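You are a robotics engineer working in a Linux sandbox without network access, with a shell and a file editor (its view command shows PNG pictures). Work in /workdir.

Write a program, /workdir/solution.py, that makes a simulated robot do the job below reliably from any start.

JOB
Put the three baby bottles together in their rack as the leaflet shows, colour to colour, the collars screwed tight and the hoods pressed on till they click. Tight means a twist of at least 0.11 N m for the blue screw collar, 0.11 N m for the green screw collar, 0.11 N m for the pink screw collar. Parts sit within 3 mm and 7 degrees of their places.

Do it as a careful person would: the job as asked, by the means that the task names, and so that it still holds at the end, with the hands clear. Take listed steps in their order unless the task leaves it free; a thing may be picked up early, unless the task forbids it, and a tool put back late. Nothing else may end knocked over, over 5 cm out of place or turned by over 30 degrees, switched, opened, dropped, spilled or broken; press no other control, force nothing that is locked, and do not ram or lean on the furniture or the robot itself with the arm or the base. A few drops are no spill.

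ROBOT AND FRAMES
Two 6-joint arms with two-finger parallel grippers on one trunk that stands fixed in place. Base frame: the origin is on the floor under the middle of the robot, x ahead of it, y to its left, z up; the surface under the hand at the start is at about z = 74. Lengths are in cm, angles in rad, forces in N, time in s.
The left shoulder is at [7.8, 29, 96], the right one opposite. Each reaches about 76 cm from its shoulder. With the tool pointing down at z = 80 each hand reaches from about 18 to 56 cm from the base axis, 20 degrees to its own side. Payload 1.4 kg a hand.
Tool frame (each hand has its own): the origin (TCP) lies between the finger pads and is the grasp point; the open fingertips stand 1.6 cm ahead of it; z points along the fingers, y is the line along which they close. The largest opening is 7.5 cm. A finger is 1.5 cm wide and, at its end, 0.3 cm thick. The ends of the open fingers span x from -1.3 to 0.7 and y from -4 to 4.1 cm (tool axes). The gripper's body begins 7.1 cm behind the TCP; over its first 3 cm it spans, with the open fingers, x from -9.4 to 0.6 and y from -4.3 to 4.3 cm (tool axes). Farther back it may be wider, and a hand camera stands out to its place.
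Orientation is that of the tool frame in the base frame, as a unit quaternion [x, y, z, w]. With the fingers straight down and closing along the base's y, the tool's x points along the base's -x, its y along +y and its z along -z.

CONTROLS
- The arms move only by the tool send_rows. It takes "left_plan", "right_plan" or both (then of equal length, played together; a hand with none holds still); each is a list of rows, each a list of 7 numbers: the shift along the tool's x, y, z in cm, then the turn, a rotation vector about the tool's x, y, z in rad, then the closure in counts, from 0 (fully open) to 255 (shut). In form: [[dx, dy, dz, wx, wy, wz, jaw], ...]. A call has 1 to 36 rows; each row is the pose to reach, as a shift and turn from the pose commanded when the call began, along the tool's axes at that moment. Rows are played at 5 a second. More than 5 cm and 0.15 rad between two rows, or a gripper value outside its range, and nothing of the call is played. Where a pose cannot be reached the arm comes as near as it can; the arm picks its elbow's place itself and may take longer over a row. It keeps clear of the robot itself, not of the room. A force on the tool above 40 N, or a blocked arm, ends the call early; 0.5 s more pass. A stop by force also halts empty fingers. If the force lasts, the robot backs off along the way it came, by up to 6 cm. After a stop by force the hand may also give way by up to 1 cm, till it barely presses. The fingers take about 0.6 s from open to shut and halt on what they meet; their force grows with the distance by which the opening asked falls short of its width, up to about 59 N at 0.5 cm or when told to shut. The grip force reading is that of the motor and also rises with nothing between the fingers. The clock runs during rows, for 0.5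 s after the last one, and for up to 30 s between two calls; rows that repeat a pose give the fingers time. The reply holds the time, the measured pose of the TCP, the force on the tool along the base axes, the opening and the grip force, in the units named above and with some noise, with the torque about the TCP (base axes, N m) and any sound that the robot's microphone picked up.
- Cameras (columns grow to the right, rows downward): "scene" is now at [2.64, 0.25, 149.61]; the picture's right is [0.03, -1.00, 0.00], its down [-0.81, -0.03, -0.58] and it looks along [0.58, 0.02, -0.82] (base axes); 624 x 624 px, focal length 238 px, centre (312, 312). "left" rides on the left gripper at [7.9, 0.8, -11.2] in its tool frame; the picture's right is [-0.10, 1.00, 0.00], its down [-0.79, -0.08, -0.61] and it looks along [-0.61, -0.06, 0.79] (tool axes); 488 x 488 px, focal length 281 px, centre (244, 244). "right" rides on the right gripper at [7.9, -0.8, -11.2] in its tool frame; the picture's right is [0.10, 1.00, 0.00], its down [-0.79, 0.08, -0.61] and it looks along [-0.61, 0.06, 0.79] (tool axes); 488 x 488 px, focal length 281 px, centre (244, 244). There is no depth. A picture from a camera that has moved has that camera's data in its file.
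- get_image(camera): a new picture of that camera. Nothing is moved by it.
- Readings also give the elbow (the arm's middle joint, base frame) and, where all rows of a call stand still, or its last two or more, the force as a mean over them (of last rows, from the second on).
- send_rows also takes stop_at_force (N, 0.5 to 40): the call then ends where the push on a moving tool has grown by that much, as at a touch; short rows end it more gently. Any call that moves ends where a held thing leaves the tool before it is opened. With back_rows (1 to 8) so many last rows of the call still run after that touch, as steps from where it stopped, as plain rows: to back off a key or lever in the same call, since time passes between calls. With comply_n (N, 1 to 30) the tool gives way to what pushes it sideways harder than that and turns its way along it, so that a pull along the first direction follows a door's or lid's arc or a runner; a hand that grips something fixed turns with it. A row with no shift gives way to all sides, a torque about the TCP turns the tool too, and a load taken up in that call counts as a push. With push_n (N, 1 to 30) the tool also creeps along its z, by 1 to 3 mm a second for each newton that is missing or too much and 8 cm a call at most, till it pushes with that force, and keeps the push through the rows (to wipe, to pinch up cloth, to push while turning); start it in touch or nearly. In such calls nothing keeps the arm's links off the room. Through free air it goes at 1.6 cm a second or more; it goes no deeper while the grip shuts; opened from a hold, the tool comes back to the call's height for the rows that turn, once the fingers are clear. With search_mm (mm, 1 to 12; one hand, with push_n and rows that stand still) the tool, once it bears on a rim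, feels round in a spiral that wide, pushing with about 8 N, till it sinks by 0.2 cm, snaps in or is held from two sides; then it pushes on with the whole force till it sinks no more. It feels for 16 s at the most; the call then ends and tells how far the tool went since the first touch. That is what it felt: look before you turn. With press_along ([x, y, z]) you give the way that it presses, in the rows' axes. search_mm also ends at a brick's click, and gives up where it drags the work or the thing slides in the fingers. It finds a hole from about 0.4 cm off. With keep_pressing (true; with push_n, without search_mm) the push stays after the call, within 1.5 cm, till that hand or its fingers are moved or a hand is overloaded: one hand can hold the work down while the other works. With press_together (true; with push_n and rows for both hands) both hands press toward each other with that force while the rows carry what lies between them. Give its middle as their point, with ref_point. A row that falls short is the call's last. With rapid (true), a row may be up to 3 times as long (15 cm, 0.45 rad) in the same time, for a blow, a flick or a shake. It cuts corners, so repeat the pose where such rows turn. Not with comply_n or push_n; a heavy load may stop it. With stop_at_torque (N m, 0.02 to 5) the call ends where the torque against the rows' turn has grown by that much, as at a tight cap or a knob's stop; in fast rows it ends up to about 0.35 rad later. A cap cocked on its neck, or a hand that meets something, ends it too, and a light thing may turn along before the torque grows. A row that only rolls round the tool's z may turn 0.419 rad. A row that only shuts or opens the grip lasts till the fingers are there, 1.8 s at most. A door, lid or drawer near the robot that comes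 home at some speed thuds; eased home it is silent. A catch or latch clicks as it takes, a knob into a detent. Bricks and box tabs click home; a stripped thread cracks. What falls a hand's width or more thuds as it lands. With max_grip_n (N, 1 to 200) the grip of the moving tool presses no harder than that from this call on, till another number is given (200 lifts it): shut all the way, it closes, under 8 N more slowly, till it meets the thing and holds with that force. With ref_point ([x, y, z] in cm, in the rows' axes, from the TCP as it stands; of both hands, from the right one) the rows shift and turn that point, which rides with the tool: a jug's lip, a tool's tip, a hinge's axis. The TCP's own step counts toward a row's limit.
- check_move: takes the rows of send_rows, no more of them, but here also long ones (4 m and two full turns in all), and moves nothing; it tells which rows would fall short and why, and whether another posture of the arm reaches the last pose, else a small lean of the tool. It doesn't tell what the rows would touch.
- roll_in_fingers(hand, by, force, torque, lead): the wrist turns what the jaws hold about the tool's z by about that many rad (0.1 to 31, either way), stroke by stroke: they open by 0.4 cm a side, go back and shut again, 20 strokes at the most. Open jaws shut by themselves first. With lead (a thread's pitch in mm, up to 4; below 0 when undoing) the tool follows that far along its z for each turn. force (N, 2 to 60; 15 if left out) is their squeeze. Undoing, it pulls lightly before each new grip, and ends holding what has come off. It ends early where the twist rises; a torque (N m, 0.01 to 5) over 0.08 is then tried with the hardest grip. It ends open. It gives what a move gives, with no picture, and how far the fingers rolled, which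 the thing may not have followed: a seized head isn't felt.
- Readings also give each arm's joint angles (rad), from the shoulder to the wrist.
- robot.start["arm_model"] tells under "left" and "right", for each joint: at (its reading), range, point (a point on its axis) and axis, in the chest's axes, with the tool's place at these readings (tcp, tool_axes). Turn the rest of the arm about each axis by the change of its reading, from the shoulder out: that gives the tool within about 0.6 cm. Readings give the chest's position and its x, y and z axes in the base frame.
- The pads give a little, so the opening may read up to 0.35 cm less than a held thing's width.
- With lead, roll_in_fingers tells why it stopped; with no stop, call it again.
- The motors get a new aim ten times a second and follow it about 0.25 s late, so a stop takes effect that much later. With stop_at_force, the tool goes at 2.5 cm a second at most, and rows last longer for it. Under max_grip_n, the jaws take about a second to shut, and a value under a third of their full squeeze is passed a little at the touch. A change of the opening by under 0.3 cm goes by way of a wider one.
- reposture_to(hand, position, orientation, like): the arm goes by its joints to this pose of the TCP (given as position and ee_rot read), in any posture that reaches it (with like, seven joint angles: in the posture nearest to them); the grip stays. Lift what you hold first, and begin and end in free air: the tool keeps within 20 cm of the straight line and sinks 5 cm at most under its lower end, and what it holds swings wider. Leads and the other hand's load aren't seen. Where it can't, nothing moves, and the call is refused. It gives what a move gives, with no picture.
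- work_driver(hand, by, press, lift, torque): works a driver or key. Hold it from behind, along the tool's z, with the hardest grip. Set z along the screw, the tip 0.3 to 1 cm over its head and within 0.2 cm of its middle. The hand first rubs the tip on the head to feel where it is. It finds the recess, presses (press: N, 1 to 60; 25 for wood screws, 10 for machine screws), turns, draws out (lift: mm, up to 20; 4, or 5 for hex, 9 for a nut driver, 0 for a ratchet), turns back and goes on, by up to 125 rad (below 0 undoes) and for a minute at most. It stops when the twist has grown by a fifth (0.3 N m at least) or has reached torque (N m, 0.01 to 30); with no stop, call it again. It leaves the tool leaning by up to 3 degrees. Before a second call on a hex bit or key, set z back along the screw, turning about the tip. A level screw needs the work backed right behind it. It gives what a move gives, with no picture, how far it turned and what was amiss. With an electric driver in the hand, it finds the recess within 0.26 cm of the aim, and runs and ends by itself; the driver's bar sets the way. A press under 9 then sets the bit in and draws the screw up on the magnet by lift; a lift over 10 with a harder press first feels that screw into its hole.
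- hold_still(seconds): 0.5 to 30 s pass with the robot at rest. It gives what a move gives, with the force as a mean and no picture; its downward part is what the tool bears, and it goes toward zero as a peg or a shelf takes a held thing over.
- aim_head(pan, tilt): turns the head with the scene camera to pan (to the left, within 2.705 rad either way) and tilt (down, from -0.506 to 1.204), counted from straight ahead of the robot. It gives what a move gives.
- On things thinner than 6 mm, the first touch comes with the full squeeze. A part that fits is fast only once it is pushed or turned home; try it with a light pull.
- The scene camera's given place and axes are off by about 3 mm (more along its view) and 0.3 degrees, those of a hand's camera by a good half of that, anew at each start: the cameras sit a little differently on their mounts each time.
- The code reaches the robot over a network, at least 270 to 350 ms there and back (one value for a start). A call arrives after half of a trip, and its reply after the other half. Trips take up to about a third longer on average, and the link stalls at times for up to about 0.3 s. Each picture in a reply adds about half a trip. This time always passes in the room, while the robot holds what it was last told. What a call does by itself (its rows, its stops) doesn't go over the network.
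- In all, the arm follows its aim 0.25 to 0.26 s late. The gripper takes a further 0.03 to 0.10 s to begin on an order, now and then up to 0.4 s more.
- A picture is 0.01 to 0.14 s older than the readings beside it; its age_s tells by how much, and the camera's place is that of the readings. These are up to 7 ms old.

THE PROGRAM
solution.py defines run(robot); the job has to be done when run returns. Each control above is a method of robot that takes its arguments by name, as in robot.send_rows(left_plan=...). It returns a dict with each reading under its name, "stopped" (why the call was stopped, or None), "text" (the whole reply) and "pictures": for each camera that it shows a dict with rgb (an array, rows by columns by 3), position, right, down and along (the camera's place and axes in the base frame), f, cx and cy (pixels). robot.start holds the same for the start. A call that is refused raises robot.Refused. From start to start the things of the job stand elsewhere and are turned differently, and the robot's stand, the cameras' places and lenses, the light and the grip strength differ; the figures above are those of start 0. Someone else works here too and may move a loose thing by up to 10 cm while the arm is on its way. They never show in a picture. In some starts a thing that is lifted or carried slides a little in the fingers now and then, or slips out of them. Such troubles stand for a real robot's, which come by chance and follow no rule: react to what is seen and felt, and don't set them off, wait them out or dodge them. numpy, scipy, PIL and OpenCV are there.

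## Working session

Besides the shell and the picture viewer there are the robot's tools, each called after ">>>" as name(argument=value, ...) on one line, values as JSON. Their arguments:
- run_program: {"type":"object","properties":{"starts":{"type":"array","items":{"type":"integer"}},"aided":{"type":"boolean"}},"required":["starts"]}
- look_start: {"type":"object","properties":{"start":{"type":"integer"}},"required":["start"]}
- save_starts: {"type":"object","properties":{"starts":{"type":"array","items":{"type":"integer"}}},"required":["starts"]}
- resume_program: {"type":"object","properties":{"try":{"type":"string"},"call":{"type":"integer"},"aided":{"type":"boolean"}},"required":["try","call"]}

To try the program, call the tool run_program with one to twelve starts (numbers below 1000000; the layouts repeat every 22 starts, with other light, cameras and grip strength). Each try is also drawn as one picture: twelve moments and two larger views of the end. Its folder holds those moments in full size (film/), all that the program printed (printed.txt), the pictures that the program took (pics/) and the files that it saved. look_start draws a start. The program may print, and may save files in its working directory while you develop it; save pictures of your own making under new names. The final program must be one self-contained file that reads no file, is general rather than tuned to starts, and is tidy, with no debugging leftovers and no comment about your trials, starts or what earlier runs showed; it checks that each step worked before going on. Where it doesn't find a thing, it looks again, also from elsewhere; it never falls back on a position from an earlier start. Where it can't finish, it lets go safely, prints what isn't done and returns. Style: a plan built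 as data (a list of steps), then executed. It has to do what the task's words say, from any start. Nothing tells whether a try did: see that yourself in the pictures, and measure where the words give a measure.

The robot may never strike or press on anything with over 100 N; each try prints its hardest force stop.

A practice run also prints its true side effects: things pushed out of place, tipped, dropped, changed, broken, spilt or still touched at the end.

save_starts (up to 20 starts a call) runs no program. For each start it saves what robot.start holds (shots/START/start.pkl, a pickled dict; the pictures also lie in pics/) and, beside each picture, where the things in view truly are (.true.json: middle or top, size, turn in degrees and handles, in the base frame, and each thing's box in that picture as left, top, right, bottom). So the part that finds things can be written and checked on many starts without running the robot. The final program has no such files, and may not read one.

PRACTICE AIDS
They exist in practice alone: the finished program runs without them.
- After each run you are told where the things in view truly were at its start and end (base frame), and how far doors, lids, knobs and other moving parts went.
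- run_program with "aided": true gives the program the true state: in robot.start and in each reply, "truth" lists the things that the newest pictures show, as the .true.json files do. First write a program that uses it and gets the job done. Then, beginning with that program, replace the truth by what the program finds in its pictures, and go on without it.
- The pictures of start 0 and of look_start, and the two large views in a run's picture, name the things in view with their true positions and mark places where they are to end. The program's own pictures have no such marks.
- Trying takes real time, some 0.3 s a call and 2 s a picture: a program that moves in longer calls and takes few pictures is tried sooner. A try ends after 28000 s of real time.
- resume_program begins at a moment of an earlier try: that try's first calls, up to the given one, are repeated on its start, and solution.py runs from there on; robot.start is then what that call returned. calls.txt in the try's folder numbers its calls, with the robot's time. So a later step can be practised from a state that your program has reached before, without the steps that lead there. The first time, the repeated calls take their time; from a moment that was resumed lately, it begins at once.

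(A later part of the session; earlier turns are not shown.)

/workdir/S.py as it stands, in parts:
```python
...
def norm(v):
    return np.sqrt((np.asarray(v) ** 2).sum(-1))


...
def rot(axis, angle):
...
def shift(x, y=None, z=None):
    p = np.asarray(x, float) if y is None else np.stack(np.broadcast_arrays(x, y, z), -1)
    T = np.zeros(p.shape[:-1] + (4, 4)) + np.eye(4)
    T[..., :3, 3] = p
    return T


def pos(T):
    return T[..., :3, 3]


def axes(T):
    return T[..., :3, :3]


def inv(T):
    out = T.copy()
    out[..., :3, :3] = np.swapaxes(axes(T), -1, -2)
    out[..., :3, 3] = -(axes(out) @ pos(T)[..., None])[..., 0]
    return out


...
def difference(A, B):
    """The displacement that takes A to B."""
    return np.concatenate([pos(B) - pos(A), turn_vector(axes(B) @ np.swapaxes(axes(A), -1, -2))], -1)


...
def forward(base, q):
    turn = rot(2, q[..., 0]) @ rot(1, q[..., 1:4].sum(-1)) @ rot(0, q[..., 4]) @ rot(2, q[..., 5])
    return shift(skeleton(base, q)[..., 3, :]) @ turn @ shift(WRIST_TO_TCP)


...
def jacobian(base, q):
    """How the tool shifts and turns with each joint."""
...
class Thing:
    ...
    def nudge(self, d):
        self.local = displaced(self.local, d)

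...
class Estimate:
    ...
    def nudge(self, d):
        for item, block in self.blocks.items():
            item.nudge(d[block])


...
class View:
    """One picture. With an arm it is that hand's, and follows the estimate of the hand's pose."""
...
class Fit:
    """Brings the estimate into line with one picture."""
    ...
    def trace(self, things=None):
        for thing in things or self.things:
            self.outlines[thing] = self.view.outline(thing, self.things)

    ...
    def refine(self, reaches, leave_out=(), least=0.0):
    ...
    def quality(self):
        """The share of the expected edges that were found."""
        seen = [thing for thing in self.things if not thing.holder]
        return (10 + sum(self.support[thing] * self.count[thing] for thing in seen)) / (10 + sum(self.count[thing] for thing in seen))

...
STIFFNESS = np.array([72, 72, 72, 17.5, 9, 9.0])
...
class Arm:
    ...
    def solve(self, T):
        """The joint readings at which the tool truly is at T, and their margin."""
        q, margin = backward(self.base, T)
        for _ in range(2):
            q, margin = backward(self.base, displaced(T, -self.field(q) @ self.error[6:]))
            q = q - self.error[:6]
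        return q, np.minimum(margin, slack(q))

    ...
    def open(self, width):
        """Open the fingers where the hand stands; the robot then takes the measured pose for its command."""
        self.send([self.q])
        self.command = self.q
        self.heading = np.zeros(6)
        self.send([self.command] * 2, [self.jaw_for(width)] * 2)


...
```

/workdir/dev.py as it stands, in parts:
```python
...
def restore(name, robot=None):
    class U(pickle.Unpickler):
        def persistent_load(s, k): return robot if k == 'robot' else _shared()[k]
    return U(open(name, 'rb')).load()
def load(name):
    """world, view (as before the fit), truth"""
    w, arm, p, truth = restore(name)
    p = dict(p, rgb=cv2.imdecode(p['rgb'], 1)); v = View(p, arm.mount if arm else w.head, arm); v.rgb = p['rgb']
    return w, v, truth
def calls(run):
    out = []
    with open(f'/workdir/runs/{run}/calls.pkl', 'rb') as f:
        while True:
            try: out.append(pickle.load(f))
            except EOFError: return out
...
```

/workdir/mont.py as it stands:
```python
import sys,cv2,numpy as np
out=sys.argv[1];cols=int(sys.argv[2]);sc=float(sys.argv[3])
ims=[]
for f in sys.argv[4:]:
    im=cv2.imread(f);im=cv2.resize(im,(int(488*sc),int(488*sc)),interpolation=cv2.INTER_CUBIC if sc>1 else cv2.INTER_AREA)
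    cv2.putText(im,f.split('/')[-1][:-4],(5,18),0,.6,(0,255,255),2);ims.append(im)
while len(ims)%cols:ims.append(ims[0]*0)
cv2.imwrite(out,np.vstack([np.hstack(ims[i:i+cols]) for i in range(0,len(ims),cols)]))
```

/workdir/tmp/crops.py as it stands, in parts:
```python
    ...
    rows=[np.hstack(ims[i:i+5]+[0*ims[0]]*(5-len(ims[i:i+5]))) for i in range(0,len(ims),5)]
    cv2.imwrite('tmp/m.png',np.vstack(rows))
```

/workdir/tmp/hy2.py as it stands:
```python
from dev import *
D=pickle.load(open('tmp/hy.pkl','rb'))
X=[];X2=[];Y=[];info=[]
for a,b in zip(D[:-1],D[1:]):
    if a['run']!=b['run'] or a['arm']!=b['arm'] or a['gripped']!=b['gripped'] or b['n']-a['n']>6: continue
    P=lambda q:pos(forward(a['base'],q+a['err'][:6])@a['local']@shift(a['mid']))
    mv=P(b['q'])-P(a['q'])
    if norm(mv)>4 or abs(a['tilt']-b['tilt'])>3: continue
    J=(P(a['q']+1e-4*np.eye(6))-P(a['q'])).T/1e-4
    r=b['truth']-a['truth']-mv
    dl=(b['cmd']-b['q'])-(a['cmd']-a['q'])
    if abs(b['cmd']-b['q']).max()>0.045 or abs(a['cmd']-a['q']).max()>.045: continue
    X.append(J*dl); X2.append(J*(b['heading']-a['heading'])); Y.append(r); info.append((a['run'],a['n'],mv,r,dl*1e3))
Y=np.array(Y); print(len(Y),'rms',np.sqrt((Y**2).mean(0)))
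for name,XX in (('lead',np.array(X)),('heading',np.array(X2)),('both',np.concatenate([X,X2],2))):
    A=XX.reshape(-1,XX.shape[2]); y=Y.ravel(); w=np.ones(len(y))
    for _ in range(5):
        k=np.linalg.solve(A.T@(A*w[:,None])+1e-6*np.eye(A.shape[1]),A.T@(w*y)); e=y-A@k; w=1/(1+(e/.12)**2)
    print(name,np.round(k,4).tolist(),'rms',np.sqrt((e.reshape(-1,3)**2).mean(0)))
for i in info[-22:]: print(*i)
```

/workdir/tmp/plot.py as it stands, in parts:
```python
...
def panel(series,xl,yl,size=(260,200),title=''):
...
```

```bash
cd /workdir && cat > tmp/hy3.py <<'EOF'
from dev import *
import sys
out=[]
def pose_of(w,arm,p,q,width):
    arm.q=q; arm.width=width
    v=View(dict(p,rgb=cv2.imdecode(p['rgb'],1)),arm.mount,arm)
    b=w.estimate.blocks[arm]; cov=np.zeros_like(w.estimate.cov); idx=np.arange(b.stop-6,b.stop)
    cov[idx,idx]=np.r_[[.5]*3,[.02]*3]**2; w.estimate.cov=cov+1e-12*np.eye(len(cov))
    fit=Fit(v,w.things,w.estimate); fit.refine((4,3,3,2),leave_out=[arm.held]); fit.trace(); fit.refine((2,2),leave_out=[arm.held],least=.3)
    d=fit.total[idx].copy(); I=fit.information[np.ix_(idx,idx)]; qual=fit.quality(); fit.nudge(-fit.total)
    return d,I,qual
for run in sys.argv[2:]:
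    files=sorted(glob.glob(f'runs/{run}/snap/*.pkl')); prev=None
    for f in files:
        w,arm,p,truth=restore(f); n=int(f[-8:-4])
        if arm is None: continue
        cur=dict(n=n,name=arm.name,q=arm.q,cmd=arm.command,heading=arm.heading,width=arm.width,p=p,F=arm.force,T=arm.torque,adrift=arm.adrift)
        if prev and prev['name']==arm.name and n-prev['n']<7 and abs(prev['q']-cur['q']).max()<.13 and abs(prev['width']-cur['width'])<.3:
            da,Ia,qa=pose_of(w,arm,prev['p'],prev['q'],prev['width']); db,Ib,qb=pose_of(w,arm,p,cur['q'],cur['width'])
            if min(qa,qb)>.6: out.append(dict(run=run,a={k:v for k,v in prev.items() if k!='p'},b={k:v for k,v in cur.items() if k!='p'},d=db-da,I=Ia,J=jacobian(arm.base,arm.q+arm.error[:6]),base=arm.base))
        prev=cur
pickle.dump(out,open(sys.argv[1],'wb')); print(len(out))
EOF
(time python3 tmp/hy3.py tmp/hyA.pkl 025_start0 025_start4 &  python3 tmp/hy3.py tmp/hyB.pkl 025_start8 028_start0; wait) 2>&1 | tail -5
cat > tmp/hy4.py <<'EOF'
from dev import *
import matplotlib
EOF
cat tmp/plot.py | head -30
```

```text
201

real	2m53.783s
user	3m28.555s
sys	0m2.109s
import numpy as np,cv2
def panel(series,xl,yl,size=(260,200),title=''):
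    im=np.full((size[1],size[0],3),255,'u1');f=lambda x,y:(int((x-xl[0])/(xl[1]-xl[0])*size[0]),int(size[1]-(y-yl[0])/(yl[1]-yl[0])*size[1]))
    cv2.line(im,f(xl[0],0),f(xl[1],0),(200,200,200));cv2.line(im,f(0,yl[0]),f(0,yl[1]),(200,200,200))
    for x,y,c,line in series:
        p=[f(a,b) for a,b in zip(x,y)]
        for i,q in enumerate(p):
            cv2.circle(im,q,2,c,-1)
            if line and i:cv2.line(im,p[i-1],q,c)
    cv2.putText(im,title,(3,12),0,.4,(0,0,0));cv2.rectangle(im,(0,0),(size[0]-1,size[1]-1),(0,0,0));return im
```

```bash
cd /workdir && ls -la tmp/hy?.pkl; cat > tmp/hy4.py <<'EOF'
from dev import *
from plot import panel
D=sum([pickle.load(open(f,'rb')) for f in glob.glob('tmp/hy[A-Z].pkl')],[])
print(len(D))
def tq(s,base):
    J=jacobian(base,s['q']); return (np.r_[s['F']/100,s['T']]@J)
for e in D:
    for k in 'ab':
        e[k]['lead']=e[k]['cmd']-e[k]['q']; e[k]['tq']=-tq(e[k],e['base'])/STIFFNESS
    C=np.linalg.inv(e['I']+1e-6*np.eye(6))*2+np.diag(np.r_[[.01]*3,[.0003]*3]**2); e['L']=np.linalg.cholesky(np.linalg.inv(C)).T
    e['dq']=np.linalg.solve(e['J'],e['d'])
L=np.array([e['b']['lead'] for e in D]); T=np.array([e['b']['tq'] for e in D])
for j in range(6): print(j,'lead vs tq slope',np.polyfit(L[:,j],T[:,j],1).round(4),'res',(1e3*np.std(T[:,j]-np.polyval(np.polyfit(L[:,j],T[:,j],1),L[:,j]))).round(1))
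def regress(name,fs):
    A=np.array([e['L']@np.concatenate([e['J']*(f(e['b'])-f(e['a'])) for f in fs],1) for e in D]); y=np.array([e['L']@e['d'] for e in D]); w=np.ones(len(D))
    for _ in range(6):
        W=np.repeat(w,6); AA=A.reshape(-1,A.shape[2]); H=AA.T@(AA*W[:,None])+1e-6*np.eye(AA.shape[1]); k=np.linalg.solve(H,AA.T@(W*y.ravel())); r=y-A@k; w=1/(1+(r**2).sum(1)/12)
    res=np.array([np.linalg.solve(e['L'],x) for e,x in zip(D,r)])
    print(name,'med chi2',np.median((r**2).sum(1)).round(1),'mad cm',(1.48*np.median(abs(res[:,:3]),0)).round(3).tolist()); print('   ',k.round(4).tolist()); print('  +-',np.sqrt(np.diag(np.linalg.inv(H))).round(4).tolist())
regress('none',[lambda s:np.zeros(6)])
regress('lead',[lambda s:s['lead']])
regress('tq',[lambda s:s['tq']])
regress('head',[lambda s:s['heading']])
for l0 in (.002,.005): regress(f'lead+tanh {l0}',[lambda s:s['lead'],lambda s:np.tanh(s['lead']/l0)])
regress('lead+head',[lambda s:s['lead'],lambda s:s['heading']])
regress('lead+tq',[lambda s:s['lead'],lambda s:s['tq']])
ims=[panel([([1e3*(e['b']['lead']-e['a']['lead'])[j] for e in D],[1e3*e['dq'][j] for e in D],(200,0,0),0)],(-20,20) if j==0 else (-80,80),(-15,15),(400,300),f'j{j}') for j in range(6)]
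cv2.imwrite('tmp/m.png',np.vstack([np.hstack(ims[:3]),np.hstack(ims[3:])]))
EOF
python3 tmp/hy4.py
```

```text
-rw-r--r-- 1 agent agent 293576 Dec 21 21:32 tmp/hyA.pkl
-rw-r--r-- 1 agent agent 179860 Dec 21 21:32 tmp/hyB.pkl
320
0 lead vs tq slope [ 0.39 -0.  ] res 4.3
1 lead vs tq slope [0.19 0.01] res 21.7
2 lead vs tq slope [0.8 0. ] res 22.1
3 lead vs tq slope [-2.17  0.01] res 81.9
4 lead vs tq slope [-0.09  0.  ] res 18.7
5 lead vs tq slope [0.64 0.  ] res 8.9
none med chi2 46.0 mad cm [0.04, 0.036, 0.059]
    [0.0, 0.0, 0.0, 0.0, 0.0, 0.0]
  +- [1000.0, 1000.0, 1000.0, 1000.0, 1000.0, 1000.0]
lead med chi2 24.3 mad cm [0.037, 0.035, 0.04]
    [-0.1301, -0.0355, -0.0166, -0.0339, -0.0779, -0.0718]
  +- [0.0067, 0.0009, 0.0018, 0.0026, 0.0039, 0.0034]
tq med chi2 37.6 mad cm [0.04, 0.036, 0.045]
    [0.0211, -0.0432, 0.0412, -0.0046, -0.0242, -0.0537]
  +- [0.0046, 0.0023, 0.0032, 0.0011, 0.0021, 0.0044]
head med chi2 28.3 mad cm [0.034, 0.037, 0.045]
    [-0.001, -0.001, -0.0004, -0.0006, -0.0008, -0.0009]
  +- [0.0, 0.0, 0.0, 0.0001, 0.0, 0.0]
lead+tanh 0.002 med chi2 23.6 mad cm [0.034, 0.035, 0.041]
    [-0.0574, -0.0345, -0.0169, -0.0329, -0.0741, -0.0707, -0.001, -0.0, -0.0, -0.0, -0.0001, -0.0]
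  +- [0.0083, 0.0019, 0.0023, 0.0038, 0.0066, 0.0122, 0.0001, 0.0001, 0.0, 0.0001, 0.0001, 0.0002]
lead+tanh 0.005 med chi2 24.6 mad cm [0.034, 0.037, 0.041]
    [0.0056, -0.0347, -0.016, -0.0324, -0.0716, -0.0707, -0.0015, -0.0, -0.0, -0.0, -0.0002, -0.0]
  +- [0.013, 0.0021, 0.0026, 0.0042, 0.0085, 0.015, 0.0001, 0.0001, 0.0001, 0.0001, 0.0001, 0.0002]
lead+head med chi2 22.7 mad cm [0.033, 0.036, 0.04]
    [-0.0819, -0.0342, -0.0119, -0.0289, -0.0653, -0.0714, -0.0008, -0.0001, -0.0001, -0.0001, -0.0003, -0.0]
  +- [0.0071, 0.0021, 0.0027, 0.0042, 0.0064, 0.0115, 0.0, 0.0001, 0.0001, 0.0001, 0.0001, 0.0002]
lead+tq med chi2 25.2 mad cm [0.036, 0.036, 0.039]
    [-0.1325, -0.0332, -0.0285, -0.0353, -0.0718, -0.0722, 0.0166, 0.0042, 0.0047, -0.0001, -0.0198, 0.0033]
  +- [0.0068, 0.0015, 0.0031, 0.0028, 0.0039, 0.005, 0.0042, 0.0028, 0.004, 0.001, 0.0019, 0.0056]
```

View /workdir/tmp/m.png

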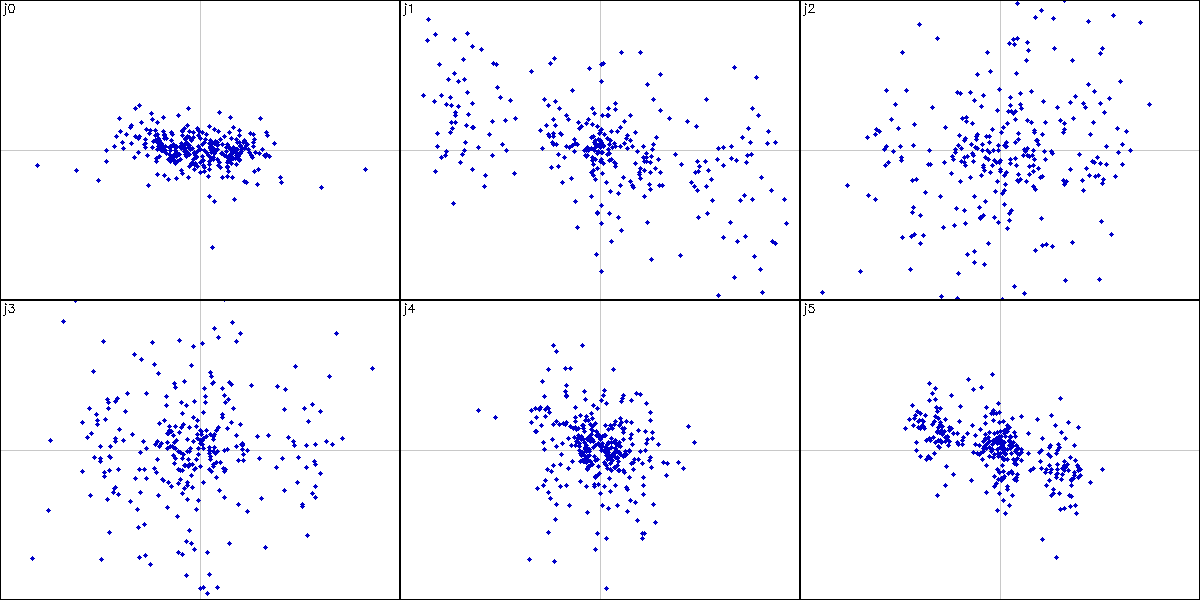

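```bash
cd /workdir && cat > tmp/hy5.py <<'EOF'
from dev import *
D=sum([pickle.load(open(f,'rb')) for f in glob.glob('tmp/hy[A-Z].pkl')],[])
for e in D:
    for k in 'ab': e[k]['lead']=e[k]['cmd']-e[k]['q']
    e['dl']=e['b']['lead']-e['a']['lead']; e['dh']=e['b']['heading']-e['a']['heading']
    R=axes(rot(2,e['a']['q'][0])); e['loc']=np.r_[e['d'][:3]@R,e['d'][3:]@R*100]
def rob(A,y,s):
    w=np.ones(len(y))
    for _ in range(8):
        k=np.linalg.solve(A.T@(A*w[:,None])+1e-9*np.eye(A.shape[1]),A.T@(w*y)); r=y-A@k; w=1/(1+(r/s)**2)
    return k,1.48*np.median(abs(r)),1.48*np.median(abs(y))
for run in (None,'025_start0','025_start4','025_start8'):
  for arm in ((None,) if run is None else ('left','right')):
    E=[e for e in D if run in (None,e['run']) and arm in (None,e['a']['name']) and abs(e['a']['lead']).max()<.05 and abs(e['b']['lead']).max()<.05]
    print(run,arm,len(E))
    if len(E)<20: continue
    A=np.array([e['dl'] for e in E]); Y=np.array([e['loc'] for e in E])
    for i,nm in enumerate('fwd side z rx ry rz'.split()):
        if run and i not in (1,2,4): continue
        k,r,y=rob(A,Y[:,i],.1 if i<3 else .4); print('  ',nm,k.round(1),f'{y:.3f}->{r:.3f}')
print(np.mean([axes(rot(2,e['a']['q'][0])).T@e['J'][:3] for e in D],0).round(0))
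EOF
python3 tmp/hy5.py
```

```text
None None 300
   fwd [ 0.3  0.   0.4  0.7 -0.2 -0.1] 0.032->0.031
   side [-5.2 -0.2  0.2  0.1  0.8 -0.3] 0.042->0.036
   z [ 0.5  1.4  0.6  0.4 -0.3  0.3] 0.058->0.042
   rx [-11.3  -0.8  -0.4   0.7   8.   -2.2] 0.223->0.205
   ry [-0.7 -6.  -5.8 -6.7 -0.5 -0.3] 0.235->0.210
   rz [-25.1   0.4   1.5   1.6   2.4   6.9] 0.278->0.183
025_start0 left 31
   side [-14.7   0.9   1.4   0.9  -1.2   0.4] 0.068->0.037
   z [ 7.   2.3  1.2 -0.1 -1.4  2.4] 0.070->0.025
   ry [  1.8 -10.   -1.1  -1.5  -0.1   3.9] 0.337->0.266
025_start0 right 28
   side [-4.8 -0.5 -0.4 -0.9  2.1 -0.4] 0.039->0.018
   z [-1.5  0.7  1.2  0.8  0.   0.2] 0.051->0.019
   ry [ 1.7 -4.4 -9.5 -2.5 -4.8  0.7] 0.227->0.216
025_start4 left 95
   side [-4.8  0.3  0.4  0.1  0.7  0. ] 0.034->0.028
   z [-1.6  1.3  0.1  0.1  0.8 -0. ] 0.051->0.034
   ry [10.6 -8.5 -6.  -6.5  1.9  1.2] 0.239->0.145
025_start4 right 39
   side [-10.9  -0.6  -1.7  -1.3   1.1  -0.8] 0.058->0.028
   z [ 8.4  1.8  0.4  0.1 -1.5  0.8] 0.094->0.025
   ry [-17.5  -2.6   0.9   2.3   4.2  -5.9] 0.224->0.170
025_start8 left 69
   side [-6.7 -0.2  0.3  0.2  1.3 -1.1] 0.034->0.031
   z [ 0.   1.5  1.2  0.7 -0.6  0.2] 0.060->0.037
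   ry [14.8 -5.7 -4.8 -5.9 -1.7 -0.9] 0.203->0.219
025_start8 right 28
   side [-5.5 -0.4 -0.5 -0.6  1.7 -0. ] 0.044->0.032
   z [-13.1   0.7   0.3   0.1   1.    1. ] 0.055->0.029
   ry [ 4.1 -7.2 -6.3  1.  -3.8 -1.2] 0.219->0.257
[[  0.  -9. -28. -23.   0.  -0.]
 [ 49.  -0.  -0.  -0. -16.   4.]
 [  0. -47. -29.  -4.   1.  -0.]]
```

```bash
cd /workdir && cat >> tmp/hy2.py <<'EOF'
def rob(A,y,s):
    w=np.ones(len(y))
    for _ in range(8):
        k=np.linalg.solve(A.T@(A*w[:,None])+1e-9*np.eye(A.shape[1]),A.T@(w*y)); r=y-A@k; w=1/(1+(r/s)**2)
    return k,1.48*np.median(abs(r)),1.48*np.median(abs(y))
Q={(d['run'],d['n']):d for d in D}
print('TRUTH')
for run in (None,'025_start0','025_start4','025_start8','028_start0'):
    I=[i for i in info if run in (None,i[0])]
    A=np.array([np.r_[i[4]/1e3,i[2]@axes(rot(2,Q[i[0],i[1]]['q'][0]))/100] for i in I]); Y=np.array([i[3]@axes(rot(2,Q[i[0],i[1]]['q'][0])) for i in I])
    print(run,len(I))
    for k,nm in enumerate('fwd side z'.split()):
        c,r,y=rob(A,Y[:,k],.12); print('  ',nm,c.round(1),f'{y:.3f}->{r:.3f}')
V=sum([pickle.load(open(f,'rb')) for f in glob.glob('tmp/hy[A-Z].pkl')],[]); V={(e['run'],e['a']['n']):e for e in V}
P=np.array([np.r_[i[3],V[i[0],i[1]]['d'][:3]] for i in info if (i[0],i[1]) in V]); print(len(P))
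for k in range(3): print('vision vs truth slope',(P[:,k]@P[:,3+k])/(P[:,k]@P[:,k]-len(P)*.04**2), 'inverse',(P[:,k]@P[:,3+k])/(P[:,3+k]@P[:,3+k]))
EOF
python3 tmp/hy2.py | sed -n '/TRUTH/,$p'
```

```text
TRUTH
None 363
   fwd [-0.5  0.5  0.2  0.2  0.3 -0.3  1.  -1.1  0.8] 0.067->0.058
   side [-14.9  -0.1  -0.2  -0.7   0.5  -0.6   0.6 -25.4  -1. ] 0.090->0.082
   z [ 2.3  2.8  0.3 -0.3 -0.3 -0.1 -1.4 -0.9 -0.1] 0.161->0.062
025_start0 100
   fwd [ 1.8  0.5  0.9  0.2  0.2 -0.1  1.   0.3  1. ] 0.069->0.060
   side [-16.8  -0.4   0.5  -1.3   1.5  -0.9   0.4 -27.1  -0.4] 0.080->0.086
   z [ 5.5  3.   1.2 -0.3  0.4  0.3  0.3  1.9 -0.9] 0.181->0.077
025_start4 142
   fwd [-1.7  0.6 -0.3 -0.7 -0.1 -0.2 -4.6  3.4  1.4] 0.067->0.062
   side [-15.1   0.1   0.6   0.1  -0.7   0.2  -5.6 -26.5  -1.4] 0.115->0.079
   z [ 2.   2.8  0.4 -0.6  0.2 -0.5 -5.7  2.6  0.5] 0.134->0.053
025_start8 106
   fwd [-4.4  0.5  0.3  0.5  1.3 -0.7  4.2  2.5  0.6] 0.061->0.054
   side [-15.1   0.1  -1.5  -1.9   1.2  -2.    2.9  -5.5   0.5] 0.073->0.063
   z [ 1.5  2.6  0.3 -0.4 -1.4  0.3 -4.6  0.5  0.1] 0.159->0.049
028_start0 15
   fwd [ -8.6   0.7  -0.   -0.9   2.1   0.3  -4.1 -18.8  -1.7] 0.069->0.026
   side [-24.4   1.5   0.   -2.   -1.4   2.1   4.5 -44.   -0.6] 0.178->0.058
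   z [ 10.8   4.7   1.8   2.6  -1.5   2.6  15.6 -32.   -3.2] 0.392->0.072
222
vision vs truth slope 0.05904900634914219 inverse 0.11137030719260724
vision vs truth slope 0.3533459297106076 inverse 1.3061807864132862
vision vs truth slope 0.47526153967883583 inverse 1.1082750862134645
```

```bash
cd /workdir && cat > tmp/hy6.py <<'EOF'
from dev import *
for run in ('028_start0','025_start4'):
  G=[]
  for f in sorted(glob.glob(f'runs/{run}/snap/*.pkl'))[:60]:
    w,arm,p,truth=restore(f)
    if arm is None or arm.name!='left': continue
    T=shift(p['position']); u,_,vt=np.linalg.svd(np.array([p['right'],p['down'],p['along']]).T); T[:3,:3]=u@vt
    g=inv(forward(arm.base,arm.q))@T; G.append(g)
    if len(G)<22: print(f[-8:-4],pos(g).round(3).tolist(),(1e3*difference(G[0],g)[3:]).round(1),p.get('age_s'),(1e3*(arm.command-arm.q)).round().astype(int))
print(p.keys(), p['position'], p['right'])
EOF
python3 tmp/hy6.py
```

```text
0030 [7.916, 0.765, -11.317] [0. 0. 0.] 0.044 [ -1  32 -45  -2   8   1]
0032 [7.939, 0.762, -11.311] [-0.1  1.3 -1.2] 0.026 [  4  31   9 -13  -9  11]
0036 [7.938, 0.779, -11.374] [-0.6  2.4  0.6] 0.042 [  3 -36 -27  20   5   8]
0038 [7.834, 0.723, -11.36] [ 0.3 -5.1 -0.2] 0.027 [  7 -48  24 -25   8  -7]
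0040 [7.902, 0.703, -11.302] [-1.   0.7 -0.6] 0.044 [  6  28   8 -15   9 -14]
0043 [7.889, 0.713, -11.317] [-0.1  0.7 -1.2] 0.03 [  3 -20  -3 -23   4 -15]
0045 [7.891, 0.713, -11.327] [-1.1  1.1 -1.8] 0.035 [0 0 0 0 0 0]
0049 [7.935, 0.702, -11.291] [-0.9  6.6 -1. ] 0.022 [ -8  34 -35  23 -10   9]
0051 [7.893, 0.695, -11.313] [-0.8  0.8 -2. ] 0.036 [ -4  25  11 -13   8 -13]
0053 [7.915, 0.733, -11.338] [0.1 1.8 0.2] 0.02 [ -3 -44  14  -7   5  15]
0055 [7.897, 0.705, -11.348] [-0.1  0.6 -0.6] 0.02 [0 0 0 0 0 0]
0059 [7.889, 0.644, -11.329] [-2.1  2.  -5. ] 0.034 [ -5 -17 -48  29 -10 -19]
0061 [7.897, 0.734, -11.315] [-0.7  1.5 -1.4] 0.021 [ -2  23   2  -8 -12 -14]
0063 [7.901, 0.729, -11.34] [ 0.3  1.7 -0.1] 0.032 [ -1 -28  -8  -1  -4  18]
0065 [7.883, 0.712, -11.38] [-0.1  2.2 -0.7] 0.037 [0 0 0 0 0 0]
0069 [7.89, 0.705, -11.351] [ 0.7  0.8 -2.2] 0.041 [  8 -40  20 -17  15 -12]
0071 [7.887, 0.713, -11.344] [-0.5  1.8 -0.3] 0.018 [  1  27   2 -10  -9  18]
0075 [7.884, 0.712, -11.317] [ 0.3  1.5 -0.7] 0.036 [ -1   6  -8 -16  -3  -5]
0077 [7.892, 0.714, -11.308] [-0.2  1.5 -0.8] 0.028 [0 0 0 0 0 0]
0081 [7.929, 0.743, -11.396] [ 0.6  4.3 -1.2] 0.025 [ -3  30 -35  23  12  12]
0083 [7.883, 0.719, -11.308] [ 0.5  0.4 -1.9] 0.025 [ -4 -42  17 -16  -6 -13]
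0006 [7.885, 0.749, -11.346] [0. 0. 0.] 0.024 [ -4  14 -22  15 -10  15]
0008 [7.866, 0.77, -11.272] [ 2.2 -4.3 -0.6] 0.018 [  4 -30  24 -20   2   3]
0010 [7.825, 0.761, -11.301] [ 0.4 -2.2  1.6] 0.035 [ -5  22 -22  -7 -15 -14]
0012 [7.789, 0.782, -11.238] [ 2.2 -3.7  2.2] 0.03 [ -2 -27  19 -19 -10  -9]
0014 [7.798, 0.646, -11.217] [ 0.7 -4.9 -5.7] 0.021 [  6 -25  27 -27 -21 -12]
0028 [7.823, 0.718, -11.28] [ 1.1 -1.8 -0. ] 0.03 [  7  22   8 -18 -10 -17]
0030 [7.9, 0.775, -11.269] [ 2.6 -1.7  1.2] 0.019 [  9  19  16 -17  -8  16]
0034 [7.862, 0.759, -11.302] [ 3.  -0.4  1.3] 0.022 [  4 -24 -27  21  -4   9]
0036 [7.858, 0.871, -11.33] [ 4.1 -1.   3.8] 0.022 [  3  35 -36  22 -10  17]
0038 [7.826, 0.77, -11.317] [ 1.9  0.1 -0.7] 0.023 [ 10 -33   6  -8  11  14]
0042 [7.855, 0.797, -11.295] [ 2.7 -0.6  0.6] 0.019 [  5 -16   9   0   3 -16]
0045 [7.873, 0.805, -11.287] [ 2.8 -1.   0.7] 0.031 [ 10  23  16 -16   6 -16]
0049 [7.792, 0.743, -11.401] [ 1.6 -2.7 -0.1] 0.026 [  2 -36 -20  16   1  -2]
0051 [7.798, 0.76, -11.252] [ 2.1 -6.9  0.1] 0.036 [ 10  11   8 -18  -6  -7]
0053 [7.838, 0.728, -11.297] [ 0.1 -2.2  0.1] 0.044 [  8  13  14 -16   9  -9]
0057 [7.869, 0.715, -11.305] [ 1.5 -1.6  2.3] 0.024 [  5 -18 -21  17   4   8]
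0059 [7.777, 0.772, -11.32] [ 0.6 -8.   1.4] 0.023 [  6 -42  17 -26   7  18]
0061 [7.815, 0.759, -11.29] [ 3.1 -0.2 -1. ] 0.048 [  5 -39  10 -15  10  14]
0063 [7.747, 0.788, -11.395] [ 1.7 -4.9 -2. ] 0.025 [  3 -39   0  -5   4 -18]
0068 [7.837, 0.787, -11.296] [ 1.6 -1.2  1.4] 0.037 [ -2  21  23 -12 -11  24]
0072 [7.856, 0.814, -11.292] [ 4.1 -0.8 -0.2] 0.018 [ -1 -40 -12   9   2  -1]
dict_keys(['position', 'right', 'down', 'along', 'f', 'cx', 'cy', 'age_s', 'rgb']) [37.51  3.03 88.31] [0.77 0.64 0.05]
```

```bash
cd /workdir && cat > tmp/hy7.py <<'EOF'
from dev import *
from scipy.optimize import least_squares
D=pickle.load(open('tmp/hy.pkl','rb'))
C={r:calls(r) for r in set(d['run'] for d in D)}
pairs=[]
for a,b in zip(D[:-1],D[1:]):
    if a['run']!=b['run'] or a['arm']!=b['arm'] or a['gripped']!=b['gripped'] or b['n']-a['n']>6: continue
    P=lambda q:pos(forward(a['base'],q+a['err'][:6])@a['local']@shift(a['mid']))
    mv=P(b['q'])-P(a['q'])
    if norm(mv)>4 or abs(a['tilt']-b['tilt'])>3: continue
    if abs(b['cmd']-b['q']).max()>0.045 or abs(a['cmd']-a['q']).max()>.045: continue
    J=(P(a['q']+1e-4*np.eye(6))-P(a['q'])).T/1e-4; R=axes(rot(2,a['q'][0]))
    def hist(s):
        cs=[c for c in C[s['run']] if c['arm']==s['arm'] and c['n']<=s['n']][-5:]
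        return np.array([cs[0]['q0']]+[c['q'] for c in cs])
    pairs.append((R.T@J,(b['truth']-a['truth']-mv)@R,hist(a),hist(b),a['cmd']-a['q'],b['cmd']-b['q']))
def play(H,p):
    x=np.zeros(6)
    for d in np.diff(H,axis=0): x=np.clip(x+d,-p,p)
    return x
def res(v,mask):
    k,p=v[:6]*mask[:6],abs(v[6:])*mask[6:]/1e3
    return np.array([r+J@(k*(lb-la)+play(Hb,p)-play(Ha,p)) for J,r,Ha,Hb,la,lb in pairs])
for name,mask in (('none',np.zeros(12)),('lead',np.r_[np.ones(6),np.zeros(6)]),('play',np.r_[np.zeros(6),np.ones(6)]),('both',np.ones(12)),('j0play',np.r_[np.ones(6),1,np.zeros(5)])):
    s=least_squares(lambda v:np.r_[res(v,mask).ravel(),1e-3*v],np.r_[[.03]*6,[1]*6],loss='cauchy',f_scale=.12,x_scale=np.r_[[.01]*6,[.3]*6])
    r=res(s.x,mask); print(name,(s.x*mask).round(3).tolist(),'cost',round(s.cost,2),'rms',np.sqrt((r**2).mean(0)).round(3).tolist())
EOF
python3 tmp/hy7.py
```

```text
none [0.0, 0.0, 0.0, 0.0, 0.0, 0.0, -0.0, -0.0, -0.0, -0.0, -0.0, -0.0] cost 3.9 rms [0.07, 0.124, 0.154]
lead [0.308, 0.058, 0.018, 0.03, 0.05, 0.147, 0.0, 0.0, 0.0, 0.0, 0.0, 0.0] cost 2.46 rms [0.067, 0.101, 0.087]
play [-0.0, -0.0, -0.0, -0.0, -0.0, -0.0, 2.21, 1.688, 0.683, 0.752, 0.78, 1.084] cost 2.15 rms [0.065, 0.071, 0.101]
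both [0.046, 0.054, 0.01, 0.013, 0.067, -0.032, 2.172, 0.164, 0.226, 0.402, 0.332, 1.586] cost 1.9 rms [0.065, 0.07, 0.086]
j0play [0.046, 0.058, 0.018, 0.029, 0.091, 0.077, 2.146, 0.0, 0.0, 0.0, 0.0, 0.0] cost 1.91 rms [0.066, 0.071, 0.087]
```

```bash
cd /workdir && awk '/^STEP press/{c++} c>=1&&c<=3' runs/025_start0/log.txt | sed -E 's/ dq \[[^]]*\]//; s/ dw \[[^]]*\]//; s/  +/ /g' | cut -c1-190 | sed -n '1,17p;36,52p'; echo; awk '/^STEP press/{c++} c>=1&&c<=4' runs/025_start8/log.txt | sed -E 's/ dq \[[^]]*\]//; s/ dw \[[^]]*\]//; s/  +/ /g' | cut -c1-190 | grep -B3 -A2 snap
```

```text
STEP press hood blue #1061 t=1950.9 cpu=179
 #1062 t=1956.3 r 12r at [ 27.3 -33.08 115.52] miss [ 0.04 -0.17 0.43] F [1.9 2.4 3.6] T [ 0.05 -0.12 -0.06] w 6.77
 stance left lean 24 [330. 330.]
 #1063 t=1959.9 l 12r at [50.24 6.98 94.11] miss [-0.22 -0.12 -0.79] F [-9.1 5. -2.7] T [0.06 0.13 0.05] w 0.0
 #1064 LOOK q=0.74 n=828 l dp [-0.08 -0.35 -0.07] blue hood:[ 0.01 0.02 -0. ]/0d s0.78n88 ERR [-0.65 -0.28 -0.07] t0/0
 #1065 t=1962.7 l 4r at [50.53 7.13 92.16] miss [ 0.06 0.01 -0.33] F [ 8.9 -6.7 2.4] T [0.06 0.11 0.06] w 0.0
 #1066 LOOK q=0.66 n=857 l dp [-0.14 -0.12 0.02] blue hood:[-0. -0. 0.]/0d s0.32n87 ERR [-1.05 -0.28 -0.17] t0/1
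 #1067 t=1965.0 l 3r at [50.49 7.16 92.21] miss [ 0.03 0.04 -0.28] F [ 9. -5.2 1.3] T [-0.05 0.12 -0.01] w 0.0
 #1068 t=1966.4 l 3r at [50.55 7.11 92.32] miss [ 0.05 -0.01 -0.17] F [ 9.6 -5.1 1.3] T [ 0.1 0.08 -0.05] w 0.0
 #1069 t=1968.2 l 4r at [50.55 7.12 92.1 ] miss [0.07 0.01 0.21] F [ 8.9 -6. 2.2] T [0.04 0.13 0.13] w 0.0
 #1070 t=1970.2 !! heard: snap
 #1070 t=1970.2 l 4r at [50.62 6.91 91.36] miss [ 0.15 -0.21 -0.34] F [ 1.2 -1.2 16.5] T [0.17 0.25 0.08] w 0.0
 #1071 t=1972.1 l 4r at [50.37 7.11 91.41] miss [-0.11 -0.01 -0.29] F [-3. 0.3 11.3] T [ 0.02 0.1 -0.13] w 0.0
 #1072 t=1974.0 l 4r at [50.34 6.96 90.38] miss [-0.13 -0.15 -1.31] F [-4.3 1.6 25.3] T [0.16 0.24 0.09] w 0.0
 #1073 t=1975.8 l 4r at [49.99 7.2 90.18] miss [-0.49 0.09 -1.51] F [ 1.9 -1. 26.8] T [0.07 0.3 0.02] w 0.0
 #1074 t=1978.4 l 4r at [50.21 7.21 94.14] miss [0.23 0.01 0.96] F [-3.6 1.6 -4.2] T [-0.11 -0.06 0.05] w 0.0
 #1075 LOOK q=0.74 n=821 l dp [-0.01 0.04 0. ] blue hood:[-0.03 0.14 0.16]/1d s0.91n91 ERR [-0.76 -0.07 0.18] t1/0
TROUBLE press hood blue the blue hood does not click home
attempt:1879 < press:1844
STEP free_hands #1088 t=1999.1 cpu=182
 #1091 t=2004.8 l 6r at [50.74 7.42 98.79] miss [ 0.01 0.03 -0.03] F [-11.9 5.5 -6.5] T [-0.08 -0.04 0.06] w 1.09
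STEP press hood green #1091 t=2004.8 cpu=182
 stance left lean 32 [322.5 322.5]
 #1092 t=2006.8 l 4r at [50.13 -2.07 93.7 ] miss [-0.23 -0.01 -1.14] F [0.4 0.1 1.8] T [ 0.03 0.07 -0.08] w 0.0
 #1093 LOOK q=0.76 n=705 l dp [-0.03 -0.02 0.06] green hood:[-0. 0.01 0. ]/0d s0.55n91 ERR [-0.51 -0.32 -0.08] t0/0
 #1094 t=2009.5 !! heard: snap
 #1094 t=2009.5 l 4r at [50.4 -2.11 92.12] miss [ 0.04 -0.05 -0.32] F [ 9.7 -8.7 2.6] T [ 0.1 0.06 -0.05] w 0.0
 #1095 LOOK q=0.73 n=750 l dp [-0.06 -0.14 -0.18] green hood:[-0. 0. 0.]/0d s0.65n88 ERR [-0.71 -0.22 0.02] t0/0
 #1096 t=2011.7 l 3r at [50.4 -2.2 92.13] miss [ 0.05 -0.14 -0.31] F [11.4 -9. 1.5] T [ 0.03 0.01 -0.02] w 0.0
 #1097 t=2013.2 l 3r at [50.16 -2. 92.36] miss [-0.17 0.09 -0.08] F [ 9.4 -8.2 1.5] T [0.02 0.11 0.08] w 0.0
 #1098 t=2015.0 l 4r at [50.42 -2. 91.62] miss [ 0.07 0.06 -0.23] F [-3.7 1.1 2.1] T [ 0.13 0.06 -0.04] w 0.0
 #1099 t=2017.0 l 4r at [50.48 -2.17 91.48] miss [ 0.12 -0.12 -0.16] F [ 5.4 -4.8 9.7] T [0.15 0.15 0.02] w 0.0
 #1100 t=2018.8 l 4r at [50.69 -2.42 91.02] miss [ 0.33 -0.36 -0.62] F [-1.3 0.9 19.2] T [ 0.16 0.22 -0.12] w 0.0
 #1101 t=2020.7 l 4r at [50.04 -2. 90.64] miss [-0.32 0.06 -1.01] F [-2.7 0.6 20.3] T [0.06 0.18 0.04] w 0.0

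 stance left lean 24 [345. 345.]
 #1303 t=2378.2 l 10r at [50.76 17.34 93.61] miss [-0.19 0.14 -1.29] F [-9. 2.8 -2.8] T [0.02 0.08 0.07] w 3.74
 #1304 LOOK q=0.74 n=920 l dp [-0.11 0.1 0.15] blue hood:[0. 0. 0.]/0d s0.69n86 ERR [-0.55 0.06 -0.06] t0/0
 #1305 t=2381.0 !! heard: snap
 #1305 t=2381.0 l 4r at [50.96 17.54 92.27] miss [ 0. 0.34 -0.24] F [ 8.8 -2.5 2.5] T [ 0.14 0.02 -0.02] w 0.0
 #1306 LOOK q=0.70 n=862 l dp [-0.17 -0.03 -0.05] blue hood:[-0. 0. -0.]/0d s0.75n84 ERR [-0.65 0.16 0.04] t0/1
```

```bash
cd /workdir && grep -h "heard" runs/025_start*/log.txt | sed -E 's/#[0-9]+ t=[0-9.]+//' | sort | uniq -c; python3 mont.py tmp/m.png 2 0.8 runs/025_start0/snap/0129.jpg runs/025_start4/snap/0092.jpg runs/025_start0/snap/0278.jpg runs/025_start4/snap/0334.jpg
```

```text
      5    !!  heard: snap
      1    !!  heard: snap stops so far: 3
      1    !!  heard: thud
```

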